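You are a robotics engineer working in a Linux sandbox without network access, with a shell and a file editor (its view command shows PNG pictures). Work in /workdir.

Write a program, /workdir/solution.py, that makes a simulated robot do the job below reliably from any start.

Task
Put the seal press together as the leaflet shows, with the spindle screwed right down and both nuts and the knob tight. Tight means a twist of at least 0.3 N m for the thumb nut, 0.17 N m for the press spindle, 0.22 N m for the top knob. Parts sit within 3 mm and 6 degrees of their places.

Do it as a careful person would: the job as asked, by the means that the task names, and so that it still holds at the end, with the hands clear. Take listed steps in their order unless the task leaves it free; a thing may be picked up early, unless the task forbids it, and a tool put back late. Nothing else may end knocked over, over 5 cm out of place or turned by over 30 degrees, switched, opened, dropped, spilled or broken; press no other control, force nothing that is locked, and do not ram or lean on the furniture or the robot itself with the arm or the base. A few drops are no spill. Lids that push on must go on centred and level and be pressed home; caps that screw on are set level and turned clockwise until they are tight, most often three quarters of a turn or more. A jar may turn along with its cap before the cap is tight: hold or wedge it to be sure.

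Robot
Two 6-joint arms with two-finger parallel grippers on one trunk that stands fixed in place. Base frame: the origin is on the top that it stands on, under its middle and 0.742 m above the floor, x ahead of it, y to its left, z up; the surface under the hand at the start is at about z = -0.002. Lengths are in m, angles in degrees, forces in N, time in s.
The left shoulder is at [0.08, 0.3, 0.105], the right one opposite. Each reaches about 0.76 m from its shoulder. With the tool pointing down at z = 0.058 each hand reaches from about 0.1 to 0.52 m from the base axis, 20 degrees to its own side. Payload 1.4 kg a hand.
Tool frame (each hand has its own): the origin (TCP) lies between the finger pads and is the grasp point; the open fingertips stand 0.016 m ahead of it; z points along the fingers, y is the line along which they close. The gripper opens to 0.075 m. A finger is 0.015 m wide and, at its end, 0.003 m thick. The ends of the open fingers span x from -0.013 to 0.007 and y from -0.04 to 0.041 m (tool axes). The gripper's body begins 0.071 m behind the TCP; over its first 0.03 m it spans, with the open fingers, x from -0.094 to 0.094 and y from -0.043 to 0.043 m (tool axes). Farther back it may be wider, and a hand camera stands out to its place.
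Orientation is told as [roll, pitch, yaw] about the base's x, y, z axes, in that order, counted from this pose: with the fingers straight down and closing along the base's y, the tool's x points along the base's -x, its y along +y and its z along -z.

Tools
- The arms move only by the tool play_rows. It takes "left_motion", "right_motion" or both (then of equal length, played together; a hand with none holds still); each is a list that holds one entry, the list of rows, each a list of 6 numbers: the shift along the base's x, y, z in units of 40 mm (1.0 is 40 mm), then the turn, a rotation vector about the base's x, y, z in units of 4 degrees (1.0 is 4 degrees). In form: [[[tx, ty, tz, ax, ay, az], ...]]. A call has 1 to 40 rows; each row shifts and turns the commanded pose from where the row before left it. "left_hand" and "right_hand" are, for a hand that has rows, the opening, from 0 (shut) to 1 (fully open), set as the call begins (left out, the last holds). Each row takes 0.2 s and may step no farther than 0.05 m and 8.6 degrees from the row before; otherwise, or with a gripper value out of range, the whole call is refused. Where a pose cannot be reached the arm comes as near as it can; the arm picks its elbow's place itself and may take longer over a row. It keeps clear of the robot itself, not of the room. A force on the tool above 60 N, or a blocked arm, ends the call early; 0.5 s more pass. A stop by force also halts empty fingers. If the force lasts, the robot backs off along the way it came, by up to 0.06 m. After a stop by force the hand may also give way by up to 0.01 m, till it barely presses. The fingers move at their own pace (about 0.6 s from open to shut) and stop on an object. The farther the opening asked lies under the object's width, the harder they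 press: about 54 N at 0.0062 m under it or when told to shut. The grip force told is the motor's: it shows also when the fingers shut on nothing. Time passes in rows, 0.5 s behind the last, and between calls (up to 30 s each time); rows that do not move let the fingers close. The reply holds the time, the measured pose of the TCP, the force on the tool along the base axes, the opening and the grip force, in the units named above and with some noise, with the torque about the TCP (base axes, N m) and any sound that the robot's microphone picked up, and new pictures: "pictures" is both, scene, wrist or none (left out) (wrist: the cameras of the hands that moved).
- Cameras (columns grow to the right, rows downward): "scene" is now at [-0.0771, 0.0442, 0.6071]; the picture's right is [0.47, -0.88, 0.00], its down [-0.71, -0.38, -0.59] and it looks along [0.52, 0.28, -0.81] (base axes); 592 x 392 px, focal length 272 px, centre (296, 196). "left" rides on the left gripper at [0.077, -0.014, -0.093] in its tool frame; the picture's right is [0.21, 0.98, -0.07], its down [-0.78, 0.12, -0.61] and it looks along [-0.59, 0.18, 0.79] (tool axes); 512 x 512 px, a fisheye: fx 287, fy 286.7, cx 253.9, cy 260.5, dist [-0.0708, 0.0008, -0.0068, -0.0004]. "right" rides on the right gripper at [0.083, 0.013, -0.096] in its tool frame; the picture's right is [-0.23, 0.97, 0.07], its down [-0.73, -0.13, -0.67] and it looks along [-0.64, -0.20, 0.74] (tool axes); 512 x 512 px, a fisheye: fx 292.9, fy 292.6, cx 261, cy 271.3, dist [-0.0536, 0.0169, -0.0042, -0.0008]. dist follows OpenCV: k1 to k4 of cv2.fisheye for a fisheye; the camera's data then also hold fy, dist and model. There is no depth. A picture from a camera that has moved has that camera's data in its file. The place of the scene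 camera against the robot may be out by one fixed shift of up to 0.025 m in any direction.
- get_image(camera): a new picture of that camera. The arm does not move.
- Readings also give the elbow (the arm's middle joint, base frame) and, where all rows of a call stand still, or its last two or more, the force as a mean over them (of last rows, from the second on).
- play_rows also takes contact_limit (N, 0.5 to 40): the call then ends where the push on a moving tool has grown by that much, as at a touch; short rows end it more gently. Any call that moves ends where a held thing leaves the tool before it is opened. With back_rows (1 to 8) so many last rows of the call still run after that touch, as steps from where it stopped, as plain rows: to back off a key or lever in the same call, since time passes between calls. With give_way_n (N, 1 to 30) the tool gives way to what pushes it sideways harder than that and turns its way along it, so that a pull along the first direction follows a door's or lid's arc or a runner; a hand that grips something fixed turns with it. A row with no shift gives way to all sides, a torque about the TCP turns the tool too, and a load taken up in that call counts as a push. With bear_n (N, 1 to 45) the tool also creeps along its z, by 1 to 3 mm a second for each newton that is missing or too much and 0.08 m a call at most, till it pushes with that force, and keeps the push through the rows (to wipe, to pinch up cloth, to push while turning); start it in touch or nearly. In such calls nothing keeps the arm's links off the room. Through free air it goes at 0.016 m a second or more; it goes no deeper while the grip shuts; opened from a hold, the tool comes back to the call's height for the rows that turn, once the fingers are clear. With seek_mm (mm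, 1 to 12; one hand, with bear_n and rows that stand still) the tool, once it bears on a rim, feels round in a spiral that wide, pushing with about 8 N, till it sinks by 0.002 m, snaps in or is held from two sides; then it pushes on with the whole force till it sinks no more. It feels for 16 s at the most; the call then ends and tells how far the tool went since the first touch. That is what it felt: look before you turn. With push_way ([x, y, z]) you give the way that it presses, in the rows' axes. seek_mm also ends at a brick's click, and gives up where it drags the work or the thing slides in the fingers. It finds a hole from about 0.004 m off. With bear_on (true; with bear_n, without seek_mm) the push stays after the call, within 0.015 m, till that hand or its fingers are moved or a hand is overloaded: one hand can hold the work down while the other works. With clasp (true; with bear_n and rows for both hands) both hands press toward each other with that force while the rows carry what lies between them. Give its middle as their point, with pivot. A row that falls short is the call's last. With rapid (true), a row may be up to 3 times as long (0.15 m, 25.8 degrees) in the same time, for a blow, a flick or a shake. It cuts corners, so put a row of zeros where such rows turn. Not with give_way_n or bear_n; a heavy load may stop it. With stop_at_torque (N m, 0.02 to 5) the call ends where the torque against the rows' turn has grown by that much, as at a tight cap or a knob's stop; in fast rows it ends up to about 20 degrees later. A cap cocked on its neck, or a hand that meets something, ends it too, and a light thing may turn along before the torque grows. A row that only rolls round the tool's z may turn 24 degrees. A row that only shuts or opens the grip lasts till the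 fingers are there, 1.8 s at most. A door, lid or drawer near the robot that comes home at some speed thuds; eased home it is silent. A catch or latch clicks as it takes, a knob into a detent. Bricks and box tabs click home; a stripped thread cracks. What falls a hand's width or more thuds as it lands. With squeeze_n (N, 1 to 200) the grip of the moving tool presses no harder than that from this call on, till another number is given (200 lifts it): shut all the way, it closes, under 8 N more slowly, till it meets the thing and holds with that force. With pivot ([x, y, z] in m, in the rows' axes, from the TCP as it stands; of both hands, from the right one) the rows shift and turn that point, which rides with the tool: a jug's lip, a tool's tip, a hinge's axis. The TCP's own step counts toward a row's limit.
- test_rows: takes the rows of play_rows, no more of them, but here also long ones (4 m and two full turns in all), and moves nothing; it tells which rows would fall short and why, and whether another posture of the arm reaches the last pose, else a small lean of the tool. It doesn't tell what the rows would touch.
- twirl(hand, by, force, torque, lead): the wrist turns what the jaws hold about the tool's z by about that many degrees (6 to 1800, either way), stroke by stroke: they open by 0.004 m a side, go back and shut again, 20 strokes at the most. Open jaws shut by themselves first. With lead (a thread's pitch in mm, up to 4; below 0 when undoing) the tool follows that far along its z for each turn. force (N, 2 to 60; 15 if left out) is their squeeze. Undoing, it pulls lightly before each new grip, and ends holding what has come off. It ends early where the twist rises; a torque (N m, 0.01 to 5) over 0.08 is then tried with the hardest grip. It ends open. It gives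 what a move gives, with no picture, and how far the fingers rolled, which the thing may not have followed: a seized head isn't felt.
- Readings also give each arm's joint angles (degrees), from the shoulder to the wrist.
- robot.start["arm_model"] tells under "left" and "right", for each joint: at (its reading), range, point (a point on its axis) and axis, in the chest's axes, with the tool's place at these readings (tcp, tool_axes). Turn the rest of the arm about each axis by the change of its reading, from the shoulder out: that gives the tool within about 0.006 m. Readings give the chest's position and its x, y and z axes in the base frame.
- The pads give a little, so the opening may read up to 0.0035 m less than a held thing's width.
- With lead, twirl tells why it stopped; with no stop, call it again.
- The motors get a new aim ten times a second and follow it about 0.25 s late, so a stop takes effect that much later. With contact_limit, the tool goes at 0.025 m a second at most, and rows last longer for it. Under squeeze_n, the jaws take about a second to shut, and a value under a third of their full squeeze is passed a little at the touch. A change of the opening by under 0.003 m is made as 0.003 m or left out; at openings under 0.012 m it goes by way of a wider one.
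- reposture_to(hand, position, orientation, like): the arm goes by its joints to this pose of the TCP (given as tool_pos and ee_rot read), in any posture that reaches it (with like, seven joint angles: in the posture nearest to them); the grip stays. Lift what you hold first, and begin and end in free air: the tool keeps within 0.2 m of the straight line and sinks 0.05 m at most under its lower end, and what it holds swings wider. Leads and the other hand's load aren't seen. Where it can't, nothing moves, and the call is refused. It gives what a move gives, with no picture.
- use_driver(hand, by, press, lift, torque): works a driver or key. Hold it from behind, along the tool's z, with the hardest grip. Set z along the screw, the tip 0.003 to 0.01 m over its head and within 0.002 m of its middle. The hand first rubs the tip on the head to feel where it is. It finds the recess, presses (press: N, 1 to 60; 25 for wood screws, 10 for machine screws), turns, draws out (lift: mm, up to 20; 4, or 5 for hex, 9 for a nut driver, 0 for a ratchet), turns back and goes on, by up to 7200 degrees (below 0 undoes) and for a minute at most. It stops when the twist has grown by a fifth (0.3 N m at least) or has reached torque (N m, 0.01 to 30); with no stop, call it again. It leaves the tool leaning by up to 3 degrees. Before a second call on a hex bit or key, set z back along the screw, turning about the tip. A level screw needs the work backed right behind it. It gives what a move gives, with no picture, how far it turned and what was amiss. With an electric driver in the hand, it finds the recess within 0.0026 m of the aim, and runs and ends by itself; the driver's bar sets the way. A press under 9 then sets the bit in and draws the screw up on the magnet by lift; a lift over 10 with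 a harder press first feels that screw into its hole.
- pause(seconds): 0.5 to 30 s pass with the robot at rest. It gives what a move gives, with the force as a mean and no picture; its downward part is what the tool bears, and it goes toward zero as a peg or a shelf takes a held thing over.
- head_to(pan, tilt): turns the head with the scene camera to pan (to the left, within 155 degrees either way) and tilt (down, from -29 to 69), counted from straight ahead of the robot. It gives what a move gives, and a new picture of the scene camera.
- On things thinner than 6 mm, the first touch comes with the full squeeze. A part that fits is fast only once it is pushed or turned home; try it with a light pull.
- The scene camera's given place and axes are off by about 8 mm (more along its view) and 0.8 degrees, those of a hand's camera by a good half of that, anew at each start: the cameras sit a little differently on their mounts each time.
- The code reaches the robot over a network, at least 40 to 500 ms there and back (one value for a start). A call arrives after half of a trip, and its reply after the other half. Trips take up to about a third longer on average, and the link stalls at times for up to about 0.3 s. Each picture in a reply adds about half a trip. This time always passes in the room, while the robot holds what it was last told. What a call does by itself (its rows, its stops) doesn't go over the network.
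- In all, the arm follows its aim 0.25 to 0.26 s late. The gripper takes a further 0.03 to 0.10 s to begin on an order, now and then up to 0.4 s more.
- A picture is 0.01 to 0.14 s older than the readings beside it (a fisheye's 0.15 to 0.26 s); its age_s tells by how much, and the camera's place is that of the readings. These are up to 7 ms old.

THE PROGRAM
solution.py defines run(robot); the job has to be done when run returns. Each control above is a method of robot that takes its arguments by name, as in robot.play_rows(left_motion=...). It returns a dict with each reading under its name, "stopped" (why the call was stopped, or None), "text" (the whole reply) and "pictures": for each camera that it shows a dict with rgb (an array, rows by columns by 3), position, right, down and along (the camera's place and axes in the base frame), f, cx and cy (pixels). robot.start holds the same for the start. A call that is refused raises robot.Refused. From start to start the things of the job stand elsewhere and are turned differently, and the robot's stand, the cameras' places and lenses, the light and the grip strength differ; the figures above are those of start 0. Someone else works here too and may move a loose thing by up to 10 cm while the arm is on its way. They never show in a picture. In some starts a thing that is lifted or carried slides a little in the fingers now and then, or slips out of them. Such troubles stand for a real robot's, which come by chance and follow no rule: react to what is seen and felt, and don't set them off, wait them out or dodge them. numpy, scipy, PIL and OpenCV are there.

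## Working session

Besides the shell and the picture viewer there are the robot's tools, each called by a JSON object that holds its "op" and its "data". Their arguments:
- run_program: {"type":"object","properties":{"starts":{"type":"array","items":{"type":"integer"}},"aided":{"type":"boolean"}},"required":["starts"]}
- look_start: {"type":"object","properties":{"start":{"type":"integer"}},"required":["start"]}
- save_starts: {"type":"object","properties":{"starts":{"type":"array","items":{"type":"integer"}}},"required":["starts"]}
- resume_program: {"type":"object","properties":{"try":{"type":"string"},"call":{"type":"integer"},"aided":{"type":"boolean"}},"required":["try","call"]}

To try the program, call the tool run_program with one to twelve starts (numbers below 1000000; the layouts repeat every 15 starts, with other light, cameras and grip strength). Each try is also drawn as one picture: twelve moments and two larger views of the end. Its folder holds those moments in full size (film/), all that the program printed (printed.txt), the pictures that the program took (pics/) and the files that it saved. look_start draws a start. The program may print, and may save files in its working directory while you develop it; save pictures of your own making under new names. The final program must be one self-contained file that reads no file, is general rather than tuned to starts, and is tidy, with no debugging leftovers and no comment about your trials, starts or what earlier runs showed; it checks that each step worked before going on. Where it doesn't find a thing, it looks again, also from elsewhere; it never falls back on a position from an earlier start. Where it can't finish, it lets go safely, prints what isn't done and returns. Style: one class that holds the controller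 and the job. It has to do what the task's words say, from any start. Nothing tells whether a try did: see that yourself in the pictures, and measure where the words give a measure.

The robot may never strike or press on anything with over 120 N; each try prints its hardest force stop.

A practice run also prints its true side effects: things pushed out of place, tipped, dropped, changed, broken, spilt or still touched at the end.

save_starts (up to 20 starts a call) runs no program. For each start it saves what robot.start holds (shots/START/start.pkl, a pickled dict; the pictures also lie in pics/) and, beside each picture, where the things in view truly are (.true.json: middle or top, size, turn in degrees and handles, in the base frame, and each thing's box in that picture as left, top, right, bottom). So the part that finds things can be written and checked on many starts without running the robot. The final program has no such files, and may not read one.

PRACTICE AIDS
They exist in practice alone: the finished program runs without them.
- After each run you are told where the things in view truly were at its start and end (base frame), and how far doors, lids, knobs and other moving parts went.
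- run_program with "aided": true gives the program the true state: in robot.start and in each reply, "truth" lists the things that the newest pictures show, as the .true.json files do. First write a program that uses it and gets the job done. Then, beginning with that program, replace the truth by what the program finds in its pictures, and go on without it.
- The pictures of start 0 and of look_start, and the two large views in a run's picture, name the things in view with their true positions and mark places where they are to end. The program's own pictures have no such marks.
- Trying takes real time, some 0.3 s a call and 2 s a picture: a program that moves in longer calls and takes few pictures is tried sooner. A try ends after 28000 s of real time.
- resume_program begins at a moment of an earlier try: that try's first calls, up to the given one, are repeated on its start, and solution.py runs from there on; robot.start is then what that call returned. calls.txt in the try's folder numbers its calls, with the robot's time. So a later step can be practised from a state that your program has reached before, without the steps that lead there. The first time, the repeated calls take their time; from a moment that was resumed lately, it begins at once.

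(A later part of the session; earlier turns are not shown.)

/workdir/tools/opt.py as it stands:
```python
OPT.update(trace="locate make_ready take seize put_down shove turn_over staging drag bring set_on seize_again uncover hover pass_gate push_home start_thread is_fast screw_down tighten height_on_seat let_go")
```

```bash
cd /workdir && cat src/40_arm.py src/50_core.py
```

```text
# ---------------------------------------------------------------- the arms

BONES = (((0, 0, 0), Z), ((0.02, 0, 0), Y), ((0, 0, 0.264), Y),  # for each joint: the way to it, and its axis
         ((-0.06, 0, 0.245), Y), ((0, 0, 0.074), -X), ((0, 0, 0), Z))
HAND = shift(0.044, 0, 0.1663)
LIMITS = np.array([[-145, -85, 30, -86, -85, -115], [145, 115, 160, 86, 85, 115]]) * DEG
HOME = np.array([0, 24.8, 73, 82.2, 0, 0]) * DEG
PARKING = np.array([30, -35, 115, 84, 0, 0]) * DEG
MASSES = ((1, 1.2, (0, 0, 0.13)), (2, 0.85, (-0.03, 0, 0.12)), (3, 0.8, (0, 0, 0.066)), (5, 0.5, (0, 0, 0.076)))
DEAD_BAND = np.array([0.17, 0.29, 0.16, 0.52, 0.47, 0.58]) * DEG  # how far a joint trails its aim
PLAY = np.array([0.11, 0.05, 0.02, 0.04, 0.04, 0.04]) * DEG  # the share of that which the readings don't show
FULL_OPENING = 0.075
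BLOCKED = 19  # a force that the joints' friction can't explain
FORK = 0.013  # the opening for pushing a part
STEEPEST = 47 * DEG  # how far the hand may lean where it grips on the table
PALM = [box("finger", 100, 92, -100, -65, -44)]
LIMBS = {1: [box("robot", 76, 90, -35, 300, spacing=20)], 2: [box("robot", 76, 80, -35, 280, -60, spacing=20)],
         3: [box("robot", 130, 76, -30, 110, -25, spacing=20)],
         6: [box("robot", 200, 130, -160, -45, 3, spacing=20), box("robot", 66, 110, -45, 16, -26, spacing=20)]}
NECK = [lathe("robot", [(58, -20), (58, 25)], sides=12), lathe("robot", [(36, 0), (36, 110)], sides=12),
        *moved([lathe("robot", [(26, 0), (26, 450)], sides=12)], shift(z=0.08) @ turn(Y, -19 * DEG))]
TABLE = [box("table", 3000, 3000, -200, 0, spacing=500)]


def beads(start, end, count, radius):
    return np.c_[np.linspace(start, end, count), np.full(count, radius)] * MM


ARM_BEADS = {1: beads((0, 0, 130), (0, 0, 264), 3, 42), 2: beads((-60, 0, 0), (-60, 0, 245), 6, 38),
             3: beads((-55, 0, 70), (0, 0, 70), 2, 42), 5: beads((0, 0, 25), (0, 0, 60), 2, 36)}
HAND_BEADS = np.vstack([*(beads((-84, y, -64), (-8, y, -79), 4, 14) for y in (-34, -11, 11, 34)),
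                        beads((15, 0, -100), (60, 0, -100), 3, 12)])
FINGER_BEADS = np.vstack([beads((5, 1.5, 13), (5, 2, -12), 6, 1.5), beads((-4, 1.5, 13), (-26, 2, -12), 7, 1.5),
                          beads((4, 3, 2), (4, 5, -12), 3, 2.5), beads((-12, 3, 2), (-25, 5, -12), 3, 2.5),
                          *(beads((x, y, -20), (far, out, -56), 5, 4) for x, far in ((2, 2), (-14, -31), (-30, -64))
                            for y, out in ((5, 8), (7, 21)))])


def skeleton(joints):
    """The frames of the six links and of the tool, from the arm's foot."""
    frames = [np.eye(4)]
    for (bone, axis), angle in zip(BONES, np.moveaxis(joints, -1, 0)):
        frames.append(frames[-1] @ shift(*bone) @ turn(axis, angle))
    return frames[1:] + [frames[-1] @ HAND]


def fold(radius, height):
    """Shoulder and elbow angles that put the end of the forearm there."""
    upper, fore = 0.264, np.hypot(0.06, 0.245)
    bend = np.arccos(np.clip((radius ** 2 + height ** 2 - upper ** 2 - fore ** 2) / (2 * upper * fore), -1, 1))
    shoulder = np.arctan2(radius, height) - np.arctan2(fore * np.sin(bend), upper + fore * np.cos(bend))
    return shoulder, bend + np.arctan2(0.06, 0.245)


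def solve_joints(tool):
    wrist = (tool @ inverse(HAND))[..., :3, 3]
    swing = heading(wrist)
    axes = turn(Z, -swing) @ tool
    pitch = np.arctan2(axes[..., 0, 2], axes[..., 2, 2]) % (2 * np.pi)
    lean, roll = np.arcsin(np.clip(axes[..., 1, 2], -1, 1)), np.arctan2(axes[..., 1, 0], axes[..., 1, 1])
    shoulder, elbow = fold(norm(wrist[..., :2]) - 0.02 - 0.074 * np.sin(pitch), wrist[..., 2] - 0.074 * np.cos(pitch))
    return np.stack([swing, shoulder, elbow, pitch - shoulder - elbow, lean, roll], -1)


def joint_room(joints):
    return np.minimum(joints - LIMITS[0], LIMITS[1] - joints).min(-1)


def weight_torques(joints):
    frames, torques = skeleton(joints), np.zeros(np.shape(joints))
    for link, mass, centre in MASSES:
        centre = (frames[link] @ shift(*centre))[..., :3, 3]
        for joint in range(1, min(link, 4) + 1):
            lever, axis = centre - frames[joint][..., :3, 3], frames[joint][..., :3, :3] @ BONES[joint][1]
            torques[..., joint] += 9.81 * mass * (lever[..., 0] * axis[..., 1] - lever[..., 1] * axis[..., 0])
    return torques


def hoist(joints, height, radius, swing):
    """The posture with the end of the forearm at least that high, and at most that far out and round."""
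    radius_now, _, height_now = skeleton(joints * [0, 1, 1, 1, 1, 1])[3][:3, 3]
    shoulder, elbow = fold(min(radius_now, radius) - 0.02, max(height_now, height))
    wrist = min(joints[1:4].sum() - shoulder - elbow, 80 * DEG)
    return np.array([np.clip(joints[0], -swing, swing), shoulder, elbow, wrist, *joints[4:]])


def spread_rows(corners, stride=1.0):
    """Postures, one for each row, along straight lines of the joints; they begin and end gently."""
    fine = np.vstack([np.linspace(start, end, 12) for start, end in zip(corners, corners[1:])])
    tools = skeleton(fine)[-1]
    steps = gap(tools[:-1], tools[1:])
    effort = np.r_[0, np.cumsum(np.maximum(norm(steps[:, :3]) / 0.046, norm(steps[:, 3:]) / (7.5 * DEG)))]
    count = int(effort[-1] / stride + min(2.4, 1 + 2 * effort[-1]))
    speed = np.minimum(np.minimum(np.arange(count), np.arange(count)[::-1]) * 0.4 + 0.45, 1)
    marks = np.cumsum(speed) / speed.sum() * effort[-1]
    return np.stack([np.interp(marks, effort, column) for column in fine.T], -1)


def room_between(points, radii, solids, enough=0.04):
    """For each set of beads, its distance from the nearest solid."""
    room = np.full(points.shape[:-1], enough)
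    radii = np.broadcast_to(radii, room.shape)
    margin = enough + radii.max(initial=0)
    low, high = points.min((0, 1), initial=np.inf) - margin, points.max((0, 1), initial=-np.inf) + margin
    for part in solids:
        if (part.corners.max(0) > low).all() and (part.corners.min(0) < high).all():
            near = ((points - part.middle) ** 2) @ np.ones(3) < (part.radius + radii + enough) ** 2
            outside = (points[near] @ part.planes[:, :3].T + part.planes[:, 3]).max(1)
            room[near] = np.minimum(room[near], outside - radii[near])
    return room.min(1)


# ---------------------------------------------------------------- the controller and the job

class SealPress:
    """Trouble that a step can't get over is raised as RuntimeError."""

    def __init__(self, robot):
        self.robot, self.reply = robot, robot.start
        self.mean, self.doubt = np.zeros(0), np.zeros((0, 0))
        self.size_slot, self.table_slot = self.unknown([0.05], 1), self.unknown([0.006], -0.003)
        self.head = Record(shift=self.unknown([0.014] * 3), mount=self.unknown([0.008, 0.008, 0.012] + [0.8 * DEG] * 3))
        self.arms = [self.new_arm(hand) for hand in HANDS]
        self.kit, self.stand_in = [self.new_thing(kind) for kind in KIT], self.new_thing(None)
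        self.base, self.worker = self.kit[0], None
        self.done, self.snags, self.backdrop, self.furniture = set(), [], [], list(NECK)
        for arm in self.arms:
            x, y = arm.foot[:2] / MM
            self.furniture += [box("robot", 76, 204, -20, 22, x, y, 20), lathe("robot", [(48, 0), (48, 70)], x, y, 12),
                               lathe("robot", [(62, 70), (62, 145)], x, y, 12)]

    # ------------------------------------------------------------ the estimate (an iterated Kalman filter)

    def unknown(self, spread, value=0):
        slot = slice(len(self.mean), len(self.mean) + len(spread))
        self.mean, self.doubt = np.pad(self.mean, (0, len(spread))), np.pad(self.doubt, (0, len(spread)))
        self.forget(slot, spread)
        self.mean[slot] = value
        return slot

    def forget(self, slot, spread, kept=0.0):
        self.mean[slot] *= kept
        self.doubt[slot] *= kept
        self.doubt[:, slot] *= kept
        self.doubt[slot, slot] += (1 - kept ** 2) * np.diag(np.square(spread))

    def linearise(self, function):
        values = function(self.mean + np.eye(len(self.mean) + 1, len(self.mean), -1) * 1e-6)
        return values[0], (values[1:] - values[0]).T / 1e-6

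    def learn(self, miss, noise, gate=np.inf):
        """Takes in that miss(state) is zero within the noise, unless that is too unlikely."""
        before = self.mean
        for _ in range(3):
            value, slopes = self.linearise(miss)
            value = value + slopes @ (before - self.mean)
            expected = slopes @ self.doubt @ slopes.T + noise
            gain = np.linalg.solve(expected, slopes @ self.doubt).T
            self.mean = before - gain @ value
        if value @ np.linalg.solve(expected, value) > gate:
            self.mean = before
            return False
        rest = np.eye(len(before)) - gain @ slopes
        self.doubt = rest @ self.doubt @ rest.T + gain @ noise @ gain.T
        return True

    @property
    def size(self):
        return self.mean[self.size_slot][0]

    @property
    def mm(self):
        """One millimetre of the shapes, at the size of this kit."""
        return self.size * MM

    @property
    def table_height(self):
        return self.mean[self.table_slot][0]

    @property
    def things(self):
        """All that has been seen. A thing that isn't found any more counts as lying where it last was."""
        return [thing for thing in self.kit if thing.rest is not None]

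    def the(self, kind):
        return self.kit[KIT.index(kind)]

    def new_thing(self, kind):
        """rest: its pose on its support, once it has been seen. trail: the places where it has lain.
        misses: how many searches for it have failed."""
        return Record(kind=kind, slot=self.unknown(np.zeros(6)), rest=None, trail=[],
                      found=False, fitted=False, fallen=False, upended=False, misses=0)

    def new_arm(self, hand):
        """aim: the posture last commanded. side: the way in which each joint last moved."""
        told = told_tool(self.reply, hand)
        foot = np.array(self.reply["chest position"]) + [*self.reply["arm_model"][hand]["point"][0][:2], 0]
        joints = solve_joints(shift(*-foot) @ told)
        arm = Record(hand=hand, foot=foot, joints=joints, aim=joints, side=np.zeros(6), held=None, width=FULL_OPENING,
                     lens=inverse(told) @ told_camera(self.reply["pictures"][hand]), lessons=0,
                     parking=PARKING * [np.sign(foot[1]), 1, 1, 1, 1, 1],
                     offset=self.unknown(np.array([0.7, 1, 1, 5, 1.5, 1.5]) * DEG), shift=self.unknown([0.03] * 3),
                     give=self.unknown(np.array([0, 0.08, 0.15, 0.5, 1, 0]) * DEG,
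                                       np.array([0, 0.07, 0.2, 0.7, 1.5, 0]) * DEG),
                     play=self.unknown([0.07 * DEG] * 6), drift=self.unknown([0.12 * DEG] * 6),
                     mount=self.unknown([0.004] * 3 + [0.45 * DEG] * 3))
        home = skeleton(HOME)[-1][:3, 3] + foot
        self.learn(lambda state: self.tool(arm, HOME, state)[..., :3, 3] - home, np.eye(3) * 0.005 ** 2)
        return arm

    def joint_errors(self, arm, joints, state):
        return (state[..., arm.offset] + state[..., arm.drift] + state[..., arm.give] * weight_torques(joints)
                - state[..., arm.play] * arm.side)

    def links(self, arm, joints, state):
        foot = pose(position=arm.foot + state[..., arm.shift])
        return [foot @ frame for frame in skeleton(joints + self.joint_errors(arm, joints, state))]

    def tool(self, arm, joints=None, state=None):
        """Where the tool truly is when the joints read so."""
        return self.links(arm, arm.joints if joints is None else joints, self.mean if state is None else state)[-1]

    def posture(self, arm, tool):
        """What the joints have to read for the tool truly to be there."""
        joints = solve_joints(shift(*-arm.foot - self.mean[arm.shift]) @ tool)
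        return joints - self.joint_errors(arm, joints - self.mean[arm.offset], self.mean)

    def nearest_posture(self, arm, tool):
        """The same within the joints' ranges: the tool leans, if it must, rather than miss its place."""
        leans = np.outer(np.arange(29) ** 2 * 0.04 * DEG, (1, -1)).ravel()
        axis = turn(Z, heading(tool[:3, 3] - arm.foot))[:3, 1]
        options = self.posture(arm, pose((turn(axis, leans) @ tool)[:, :3, :3], tool[:3, 3]))
        allowed = options.clip(*LIMITS)
        return allowed[(np.abs(allowed - options)[:, 1:4].sum(1) + 0.1 * np.abs(leans)).argmin()]

    def camera(self, picture, state=None):
        state, arm = self.mean if state is None else state, picture["arm"]
        if arm is None:
            return pose(position=state[..., self.head.shift]) @ nudge(told_camera(picture), state[..., self.head.mount])
        return nudge(self.tool(arm, picture["joints"], state) @ arm.lens, state[..., arm.mount])

    def support(self, thing, state):
        """The frame that a thing moves with: a hand's, the base's or the table's."""
        for arm in self.arms:
            if arm.held is thing:
                return self.tool(arm, state=state)
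        return self.place(self.base, state) if thing.fitted else shift(z=state[..., self.table_slot][..., 0])

    def place(self, thing, state=None):
        state = self.mean if state is None else state
        return self.support(thing, state) @ nudge(thing.rest, state[..., thing.slot])

    def expect(self, thing, place, spread):
        """From now on the thing is thought to be there, give or take spread (mm and degrees, in its support's axes)."""
        thing.rest = inverse(self.support(thing, self.mean)) @ place
        self.forget(thing.slot, np.zeros(6))
        back, pivot = thing.rest[:3, :3].T, Z * MIDDLES[thing.kind]
        steps = np.block([[back, np.cross(pivot, back.T).T], [0 * back, back]]) * spread * ([MM] * 3 + [DEG] * 3)
        self.doubt[thing.slot, thing.slot] = steps @ steps.T

    def middle(self, thing):
        return carry(self.place(thing), Z * MIDDLES[thing.kind] * self.size)

    def end_for_end(self, thing):
        return self.place(thing) @ shift(z=2 * WAISTS[thing.kind] * self.mm) @ turn(X, np.pi)

    def solids(self, things):
        return [part for thing in things for part in moved(SHAPES[thing.kind], self.place(thing), self.size)]

    def leaflet_and_wall(self):
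        return self.backdrop and moved(self.backdrop, self.place(self.base))

    # ------------------------------------------------------------ looking

    def fingers(self, arm):
        return [part for side, shape in FINGERS.items() for part in moved(shape, shift(y=side * arm.width / 2))]

    def limbs(self, arm, joints):
        frames = self.links(arm, joints, self.mean)
        return [part for link, shape in LIMBS.items() for part in moved(shape, frames[link])]

    def develop(self, shot, arm=None):
        """A picture, brightened if it is dim, with its linear light and a mask of what the robot doesn't hide."""
        rgb = cv2.convertScaleAbs(shot["rgb"], alpha=130 / np.clip(np.percentile(shot["rgb"].mean(2), 70), 80, 130))
        light = cv2.GaussianBlur((rgb / np.float32(160)) ** 2.2, (0, 0), 0.7)
        picture = dict(shot, rgb=rgb, arm=arm, light=light, joints=arm and arm.joints)
        picture["lit"] = np.pad(np.ones(np.subtract(light.shape[:2], 6), np.uint8), 3)
        if arm:
            rim = project(picture, (turn(Z, np.arange(90) * 4 * DEG) @ turn(Y, 63 * DEG))[:, :3, 2])
            picture["lit"] &= cv2.fillConvexPoly(0 * picture["lit"], rim.astype(np.int32), 1)
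        picture["free"] = picture["lit"].copy()
        for other in self.arms:
            shape = moved(self.fingers(arm) + PALM, self.tool(arm)) if other is arm else self.limbs(other, other.joints)
            blot(picture["free"], picture, shape, inverse(self.camera(picture)))
        return picture

    def look(self, arm):
        self.follow(arm, [arm.aim], pictures="wrist")
        return self.develop(self.reply["pictures"][arm.hand], arm)

    def sight_fingers(self, picture):
        """Learns how the camera sits on the hand."""
        arm = picture["arm"]

        def view(state):
            return inverse(nudge(arm.lens, state[..., arm.mount]))
        fit = self.match(picture, self.fingers(arm), view, picture["lit"])
        if fit and fit.score > 0.55:
            self.learn(lambda state: gap(fit.frame, view(state)), self.fit_noise(fit, 0.004) * 3, 40)

    def match(self, picture, shape, view, free, around=()):
        """The best fit of a shape near where view(state) expects it in the camera's axes."""
        frame = prior = view(self.mean)
        slopes = self.linearise(lambda state: gap(prior, view(state)))[1]
        doubt = slopes @ self.doubt @ slopes.T + np.diag(np.square([0.3 * MM] * 3 + [0.15 * DEG] * 3))
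        marks, random = outline(shape, inverse(prior)[:3, 3], around), np.random.default_rng(0)
        edges = find_edges(picture, marks, prior, 2, free)
        if edges is None:
            return None
        blur = np.sqrt(np.percentile(((edges.slopes @ doubt) * edges.slopes).sum(1), 80))
        shares, reaches = ((2, 0.4, 0.1), (8, 5, 3)) if blur > 4 else ((2,), (4, 3))
        for share in shares:
            count = int(np.clip(share * blur ** 2 / 2, 3 * len(shares), 60))
            steps = random.multivariate_normal(np.zeros(6), share * doubt, count)
            steps[0] = 0
            fits = [fit_outline(picture, marks, nudge(frame, step), prior, 4 * doubt, reaches, free) for step in steps]
            if not any(fits):
                return None
            frame = max(filter(None, fits), key=lambda fit: fit.support.sum() * fit.score).frame
            marks = outline(shape, inverse(frame)[:3, 3], around)
        return fit_outline(picture, marks, frame, prior, 9 * doubt, (3, 2, 2), free)

    @staticmethod
    def fit_noise(fit, size_error):
        sight = inverse(fit.frame)[:3, 3] * size_error
        noise = 2 * np.linalg.inv(fit.knowledge + np.eye(6)) + np.diag(np.square([0.1 * MM] * 3 + [0.05 * DEG] * 3))
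        noise[:3, :3] += np.outer(sight, sight)
        return noise

    def view_of(self, thing, picture):
        """For a state, the pose in the camera's axes that a thing of size 1 would need to look like this one."""
        return lambda state: rescaled(inverse(self.camera(picture, state)) @ self.place(thing, state),
                                      1 / state[..., self.size_slot])

    def take_in(self, thing, picture, fit):
        view, noise = self.view_of(thing, picture), self.fit_noise(fit, 0.008 if thing.kind in ROUND else 0.002)
        return self.learn(lambda state: gap(fit.frame, view(state)), noise, 40)

    def trace(self, thing, picture):
        """The fit of a thing's outline near where it is expected, or None if it is hidden."""
        others = self.solids(other for other in self.kit if other.found and other is not thing)
        others += self.leaflet_and_wall()
        around = moved(others, rescaled(inverse(self.place(thing)), 1 / self.size), 1 / self.size)
        fit = self.match(picture, SHAPES[thing.kind], self.view_of(thing, picture), picture["free"], around)
        return fit if fit and fit.shown > 0.3 and fit.length.sum() > (40 if picture["arm"] else 20) else None

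    def sight(self, thing, picture, least=None):
        """Looks for a thing where it is expected and learns from it. Tells whether it is there; None if hidden."""
        fit = self.trace(thing, picture)
        return fit and bool(fit.score > (least or 0.8 * CLEAR[thing.kind])) and self.take_in(thing, picture, fit)

    def sight_parts(self, picture, reach=0.3):
        """Sights what lies near the camera. A loose thing that isn't at its place no longer counts as found."""
        eye, held = self.camera(picture)[:3, 3], picture["arm"] and picture["arm"].held
        for thing in self.kit[1:]:
            if thing.found and thing is not held and norm(self.middle(thing) - eye) < reach:
                thing.found = self.sight(thing, picture) is not False or thing.fitted

    def sight_all(self, picture, reach=0.3):
        if norm(self.middle(self.base) - self.camera(picture)[:3, 3]) < reach + 0.15:
            self.sight(self.base, picture)
        self.sight_parts(picture, reach)

    # ------------------------------------------------------------ moving

    def call(self, name, **arguments):
        try:
            self.reply = getattr(self.robot, name)(**arguments)
        except self.robot.Refused as refusal:
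            raise RuntimeError(f"the robot refused a call ({refusal})") from refusal
        for arm in self.arms:
            joints = solve_joints(shift(*-arm.foot) @ told_tool(self.reply, arm.hand)) - PLAY * arm.side
            if norm(joints - arm.joints) > 0.1 * DEG:
                self.forget(arm.drift, [0.12 * DEG] * 6, 0.85 * np.exp(-norm(joints - arm.joints)))
            arm.joints, arm.width = joints, self.reply[arm.hand + "_grip_width"]

    def follow(self, arm, path, opening=None, **options):
        """Plays one row for each posture. A joint that turns back is sent across its dead band at once."""
        aims = [arm.aim + DEAD_BAND * arm.side]
        for joints in path:
            arm.side = np.clip(arm.side + (joints - arm.aim) / (0.04 * DEG), -1, 1)
            arm.aim = joints
            aims.append(joints + DEAD_BAND * arm.side)
        tools = skeleton(np.array(aims))[-1]
        turns = Rotation.from_matrix((tools[1:] @ inverse(tools[:-1]))[:, :3, :3]).as_rotvec()
        rows = []
        for row in np.c_[np.diff(tools[:, :3, 3], axis=0) / 0.04, turns / (4 * DEG)]:
            count = int(max(norm(row[:3]) / 1.24, norm(row[3:]) / 2.14) / (3 if options.get("rapid") else 1)) + 1
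            rows += [(row / count).tolist()] * count
        if opening is not None:
            options[arm.hand + "_hand"] = float(np.clip(opening / FULL_OPENING, 0, 1))
        for first in range(0, len(rows), 40):
            self.call("play_rows", **{arm.hand + "_motion": [rows[first:first + 40]]}, **options)
            if self.reply["stopped"]:
                arm.aim = arm.joints
                return False
        return True

    def line(self, arm, goal, stride=0.3):
        """Postures along the straight way from the present aim to a pose of the tool."""
        start = self.tool(arm, arm.aim)
        tools = nudge(start, np.linspace(0, 1, 7)[1:, None] * gap(start, goal))
        return spread_rows([arm.aim, *(self.nearest_posture(arm, tool) for tool in tools)], stride)

    def glide(self, arm, path, opening=None, rows=40):
        """Follows a path that ought to be free, so many rows at a time. If the hand meets something, it backs off."""
        path = np.vstack([arm.aim, path])
        for first in range(1, len(path), rows):
            stop = None if self.follow(arm, path[first:first + rows], opening) else self.reply["stopped"]
            if norm(self.reply[arm.hand + "_force"]) > BLOCKED:
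                stop = "met something"
                self.follow(arm, spread_rows([arm.aim, path[max(norm(path - arm.joints).argmin() - 2, 0)]], 0.4))
            if stop:
                raise RuntimeError(f"the {arm.hand} arm {stop}")
        arm.aim = arm.joints

    def close_in(self, arm, goal):
        self.glide(arm, self.line(arm, goal, 0.13), rows=2)

    def move_by(self, arm, way):
        self.glide(arm, self.line(arm, shift(*way) @ self.tool(arm)))

    def grip(self, arm, opening, squeeze=200):
        self.follow(arm, [arm.aim], opening, squeeze_n=squeeze)

    def body(self, arm, path, width):
        """Beads that cover the arm at each posture, and their radii."""
        frames = self.links(arm, np.asarray(path), self.mean)
        finger_beads = FINGER_BEADS + [0, width / 2, 0, 0]
        lens = nudge(arm.lens, self.mean[arm.mount]) @ shift(z=-0.008)
        hand_beads = np.vstack([HAND_BEADS, finger_beads, finger_beads * [1, -1, 1, 1], [*lens[:3, 3], 0.021]])
        groups = {**ARM_BEADS, 6: hand_beads}
        return (np.concatenate([carry(frames[link], group[:, :3]) for link, group in groups.items()], 1),
                np.concatenate([group[:, 3] for group in groups.values()]))

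    def obstacles(self, arm, *spared):
        """The solids that an arm has to keep off while the other is parked; the table is the last."""
        things = (thing for thing in self.things if not any(thing is free for free in (arm.held, *spared)))
        other = self.other(arm)
        return [*self.furniture, *self.leaflet_and_wall(), *self.limbs(other, other.parking), *self.solids(things),
                *moved(TABLE, shift(z=self.table_height))]

    def other(self, arm):
        return self.arms[arm is self.arms[0]]

    def clearance(self, arm, path, obstacles, width=None):
        points, radii = self.body(arm, path, arm.width if width is None else width)
        if arm.held:
            load = np.vstack([part.points[::9] for part in self.solids([arm.held])])
            load = carry(self.tool(arm, np.asarray(path)) @ inverse(self.tool(arm)), load)
            points, radii = np.concatenate([points, load], 1), np.pad(radii, (0, load.shape[1]))
        return room_between(points, radii, obstacles)

    def travel(self, arm, goal, opening=None):
        """Goes to a posture by the shortest of some ways that keeps well clear of everything."""
        if goal is not arm.parking:
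            self.park(self.other(arm))
        start, obstacles, width = arm.aim, self.obstacles(arm), max(arm.width, opening or 0)
        routes = [[start, goal]]
        swings = (np.pi, 70 * DEG) if max(abs(start[0]), abs(goal[0])) > 70 * DEG else (np.pi,)  # round the neck
        for limits in product((0.24, 0.3, 0.36, 0.42), (0.5, 0.36, 0.27, 0.18), swings):
            first, second = hoist(start, *limits), hoist(goal, *limits)
            swung, unswung = np.r_[second[0], first[1:]], np.r_[first[0], second[1:]]
            ways = [first], [second], [first, second], [first, swung], [unswung, second]
            routes += [[start, *stops, goal] for stops in ways if joint_room(np.array(stops)).min() > -DEG]
        best, best_spare = None, -np.inf
        for route in sorted(routes, key=lambda route: norm(np.diff(route, axis=0)[:, :4]).sum()):
            path = np.vstack([start, spread_rows(route, 0.35)])
            room = self.clearance(arm, path, obstacles, width)
            along = np.arange(len(path)) * 0.002
            wanted = np.minimum(0.025, np.minimum(0.7 * room[0] + along, 0.7 * room[-1] + along[::-1]))
            spare = (room - wanted)[1:].min()
            if spare > best_spare:
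                best, best_spare = route, spare
            if spare >= 0:
                break
        if best_spare < -0.02:
            raise RuntimeError("no clear way for the arm")
        stride, rows = (0.25, 2) if best_spare < 0 or min(room[[0, -1]]) < 0.004 else (0.7 if arm.held else 1, 40)
        self.glide(arm, spread_rows(best, stride), opening, rows)
        if np.abs(arm.joints - goal).max() > 4 * DEG:
            self.glide(arm, spread_rows([arm.aim, goal], 0.4))

    def park(self, arm):
        if np.abs(arm.joints - arm.parking).max() > 6 * DEG:
            self.travel(arm, arm.parking)

    def settle(self, arm, goal, way=-Z):
        """Goes to a pose nearby so that every joint ends ready to move on along way, without slack."""
        behind = 0.8 * min(way @ (self.tool(arm) - goal)[:3, 3], 0)
        abreast, joints, onward = (self.nearest_posture(arm, shift(*along * way) @ goal) for along in (behind, 0, 0.01))
        side = np.where(np.abs(onward - joints) > 0.1 * DEG, np.sign(onward - joints), np.where(arm.side < 0, -1, 1))
        back = joints - side * 1.5 * DEAD_BAND
        corners = [arm.aim, abreast, back] if behind < -0.008 else [arm.aim, back]
        self.glide(arm, np.clip([*spread_rows(corners, 0.2), back, (back + joints) / 2, joints], *LIMITS))
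```

```bash
cd /workdir && cat tools/dev.py | head -120; ls runs | tail -12; grep -n MARK runs/062_start189/dev.txt | head -20; ls runs/062_start189 | head -30
```

```text
# ================================================================ development only
import glob, json, os, pickle, sys, time, traceback
cv2.setNumThreads(1)
np.set_printoptions(suppress=True, linewidth=200, precision=2)
NAMES = {"counter die": "die", "spring sleeve": "sleeve", "die plate": "plate", "press bridge": "bridge", "thumb nut": "nut",
         "press spindle": "spindle", "fly arm": "fly arm", "top knob": "knob", "spindle block": "block"}
U6 = np.array([MM] * 3 + [DEG] * 3)


def shelve(index, reply):
    os.makedirs("my", exist_ok=True)
    for camera, p in reply["pictures"].items():
        if "rgb" in p:
            p["file"] = os.path.abspath(f"my/{index}_{camera}.png")
            cv2.imwrite(p["file"], p.pop("rgb")[..., ::-1])


class Dev(SealPress):
    out, log, depth = None, [], 0

    def say(self, *a):
        text = " ".join(map(str, a))
        text = text if "\n" in text else " ".join(text.replace("[ ", "[").replace(" ]", "]").replace(", ", " ").split()).replace("[ ", "[")
        print(f"[{len(Dev.log)} {self.reply.get('time', 0):.0f}s]" + " " * Dev.depth, text, file=Dev.out or sys.stdout, flush=True)

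    def call(self, name, **k):
        if Dev.out and Dev.log:
            shelve(len(Dev.log), Dev.log[-1][2])
        super().call(name, **k)
        r = self.reply
        Dev.log.append((name, k, r))
        if r["stopped"]:
            self.say("STOPPED", name, r["stopped"])
        extra = [l for l in r["text"].split("\n") if l.split(":")[0] not in self.robot.start["text"] and "joints allow" not in l and "mean force" not in l and l != r["stopped"] and "stops so far" not in l]
        if extra:
            self.say("TEXT", extra)
        if os.path.exists("/workdir/STOP"):
            raise KeyboardInterrupt

    def survey(self):
        if self.worker is None:
            super().survey()

    def learn(self, miss, noise, gate=np.inf):
        value, slopes = self.linearise(miss)
        self.surprise = value @ np.linalg.solve(slopes @ self.doubt @ slopes.T + noise, value)
        return super().learn(miss, noise, gate)

    def truth_of(self, thing):
        T = [t for t in self.reply.get("truth") or [] if NAMES.get(t["name"]) == thing.kind]
        if not T:
            return ""
        top = max(p.corners[:, 2].max() for p in SHAPES[thing.kind]) * self.size
        c = carry(self.place(thing), [0, 0, top / 2])
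        t = min(T, key=lambda t: norm(t["centre"] - c))
        return f"err {((c - t['centre']) / MM).round(1)} true {t['centre']} yaw {t['yaw']} tilt {t['tilt']}"

    def match(self, picture, shape, view, free, around=()):
        self.last_prior = view(self.mean)
        self.last_fit = super().match(picture, shape, view, free, around)
        return self.last_fit

    def sight_fingers(self, picture):
        super().sight_fingers(picture)
        self.say("fingers", self.last_fit and round(self.last_fit.score, 2), round(self.surprise), self.mean[picture["arm"].mount] / U6)

    def sight(self, thing, picture, *a, **k):
        self.surprise, self.last_fit = -1, None
        ok = super().sight(thing, picture, *a, **k)
        f = self.last_fit
        if f is not None:
            held = any(a.held is thing for a in self.arms)
            self.note(thing, picture, f, ok)
            self.say("see", thing.kind, "held" * held, "OK" if ok else "no", f"sc {f.score:.2f} sh {f.shown:.2f} len {f.length.sum():.0f} d {norm(f.frame[:3, 3]):.2f} chi {self.surprise:.0f}",
                     (gap(self.last_prior, f.frame) / U6).round(1), self.truth_of(thing))
        return ok

    def note(self, thing, picture, f, ok):
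        self.reply.setdefault("fits", []).append(dict(
            kind=thing.kind, ok=ok, frame=f.frame, prior=self.last_prior, score=f.score, pixels=f.pixels.astype(np.float32), support=(f.support / f.length).astype(np.float32),
            held=any(a.held is thing for a in self.arms), size=self.size, fitted=thing.fitted, camera=picture["arm"].hand if picture["arm"] else "scene", eye=self.camera(picture),
            free=cv2.imencode(".png", picture["free"])[1],
            around=[(o.kind, rescaled(inverse(self.place(thing)) @ self.place(o), 1 / self.size)) for o in self.things if o is not thing and o.found]))

    def status(self, thing, label=""):
        arm = self.worker
        T = inverse(self.place(self.base)) @ self.place(thing)
        self.say(label, f"w {arm.width / MM:.1f} F {self.reply[arm.hand + '_force']} M {self.reply[arm.hand + '_ft_torque']}",
                 f"part {(T[:3, 3] / self.mm).round(1)} lag {((arm.aim - arm.joints) / DEG).round(1)} roll {arm.joints[5] / DEG:.0f}", self.truth_of(thing).split("true")[-1])

    def report(self):
        m = self.mean
        B = self.place(self.base)
        self.say("k", round(self.size, 4), "table", m[self.table_slot] / MM, "base", B[:3, 3] / MM, round(heading(B[:, 0]) / DEG, 2))
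        for a in self.arms:
            if a.lessons:
                self.say(a.hand, "off", m[a.offset] / DEG, "shift", m[a.shift] / MM, "give", m[a.give][1:5] / DEG, "play", m[a.play] / DEG, "mount", m[a.mount] / U6)

    def mark(self, label, prefix="mark"):
        if not Dev.out:
            return
        state = {k: v for k, v in self.__dict__.items() if k not in ("robot", "reply", "last_fit")}
        key = (self.reply["time"], self.reply["left_tool_pos"], self.reply["right_tool_pos"])
        pickle.dump((key, state), open(f"{prefix}_{len(Dev.log):04d}_{label}.pkl", "wb"))
        prefix == "mark" and self.say("=== MARK", label, f"cpu {time.process_time():.0f} wall {time.time() - Dev.t0:.0f}")

    def resume(self):
        r = self.robot.start
        best = []
        for p in glob.glob("/workdir/runs/*_start%s/mark_*.pkl" % os.getcwd().split("start")[-1]):
            key, state = pickle.load(open(p, "rb"))
            best.append((abs(key[0] - r["time"]) * 1e-4 + norm(np.r_[key[1], key[2]] - np.r_[r["left_tool_pos"], r["right_tool_pos"]]), p))
        e, p = min(best)
        self.say("resumed", p, e)
        self.__dict__.update(pickle.load(open(p, "rb"))[1])
        for t in self.kit:
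            t.__dict__.setdefault("fallen", not t.found)
            t.__dict__.setdefault("trail", []), t.__dict__.setdefault("upended", False), t.__dict__.setdefault("misses", int(t.fallen and t.rest is None))
060_start194
060_start195
060_start196
060_start197
060_start198
060_start200
060_start201
061_start196
062_start189
062_start192
062_start197
062_start201
148:[19 52s] === MARK die cpu 20 wall 68
181:[52 105s] === MARK recovered cpu 24 wall 113
279:[92 195s] === MARK recovered cpu 45 wall 198
412:[162 320s] === MARK sleeve cpu 67 wall 316
449:[196 366s] === MARK recovered cpu 70 wall 354
493:[215 405s] === MARK recovered cpu 82 wall 393
511:[230 428s] === MARK recovered cpu 85 wall 410
530:[245 451s] === MARK recovered cpu 88 wall 428
548:[260 473s] === MARK recovered cpu 92 wall 447
566:[275 496s] === MARK recovered cpu 95 wall 466
584:[290 519s] === MARK recovered cpu 98 wall 485
602:[305 542s] === MARK recovered cpu 102 wall 507
637:[324 581s] === MARK recovered cpu 111 wall 545
656:[339 604s] === MARK recovered cpu 114 wall 566
674:[354 627s] === MARK recovered cpu 118 wall 587
693:[369 650s] === MARK recovered cpu 122 wall 607
712:[384 673s] === MARK recovered cpu 125 wall 625
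730:[399 696s] === MARK recovered cpu 129 wall 645
749:[414 720s] === MARK recovered cpu 133 wall 663
767:[429 743s] === MARK recovered cpu 136 wall 682
calls.txt
dev.txt
film
film.png
log.pkl
look_0003_look.pkl
look_0015_look.pkl
look_0017_look.pkl
look_0019_look.pkl
look_0021_look.pkl
look_0058_look.pkl
look_0060_look.pkl
look_0062_look.pkl
look_0064_look.pkl
look_0066_look.pkl
look_0068_look.pkl
look_0070_look.pkl
look_0072_look.pkl
look_0074_look.pkl
look_0076_look.pkl
look_0078_look.pkl
look_0080_look.pkl
look_0082_look.pkl
look_0084_look.pkl
look_0104_look.pkl
look_0106_look.pkl
look_0108_look.pkl
look_0110_look.pkl
look_0112_look.pkl
look_0114_look.pkl
```

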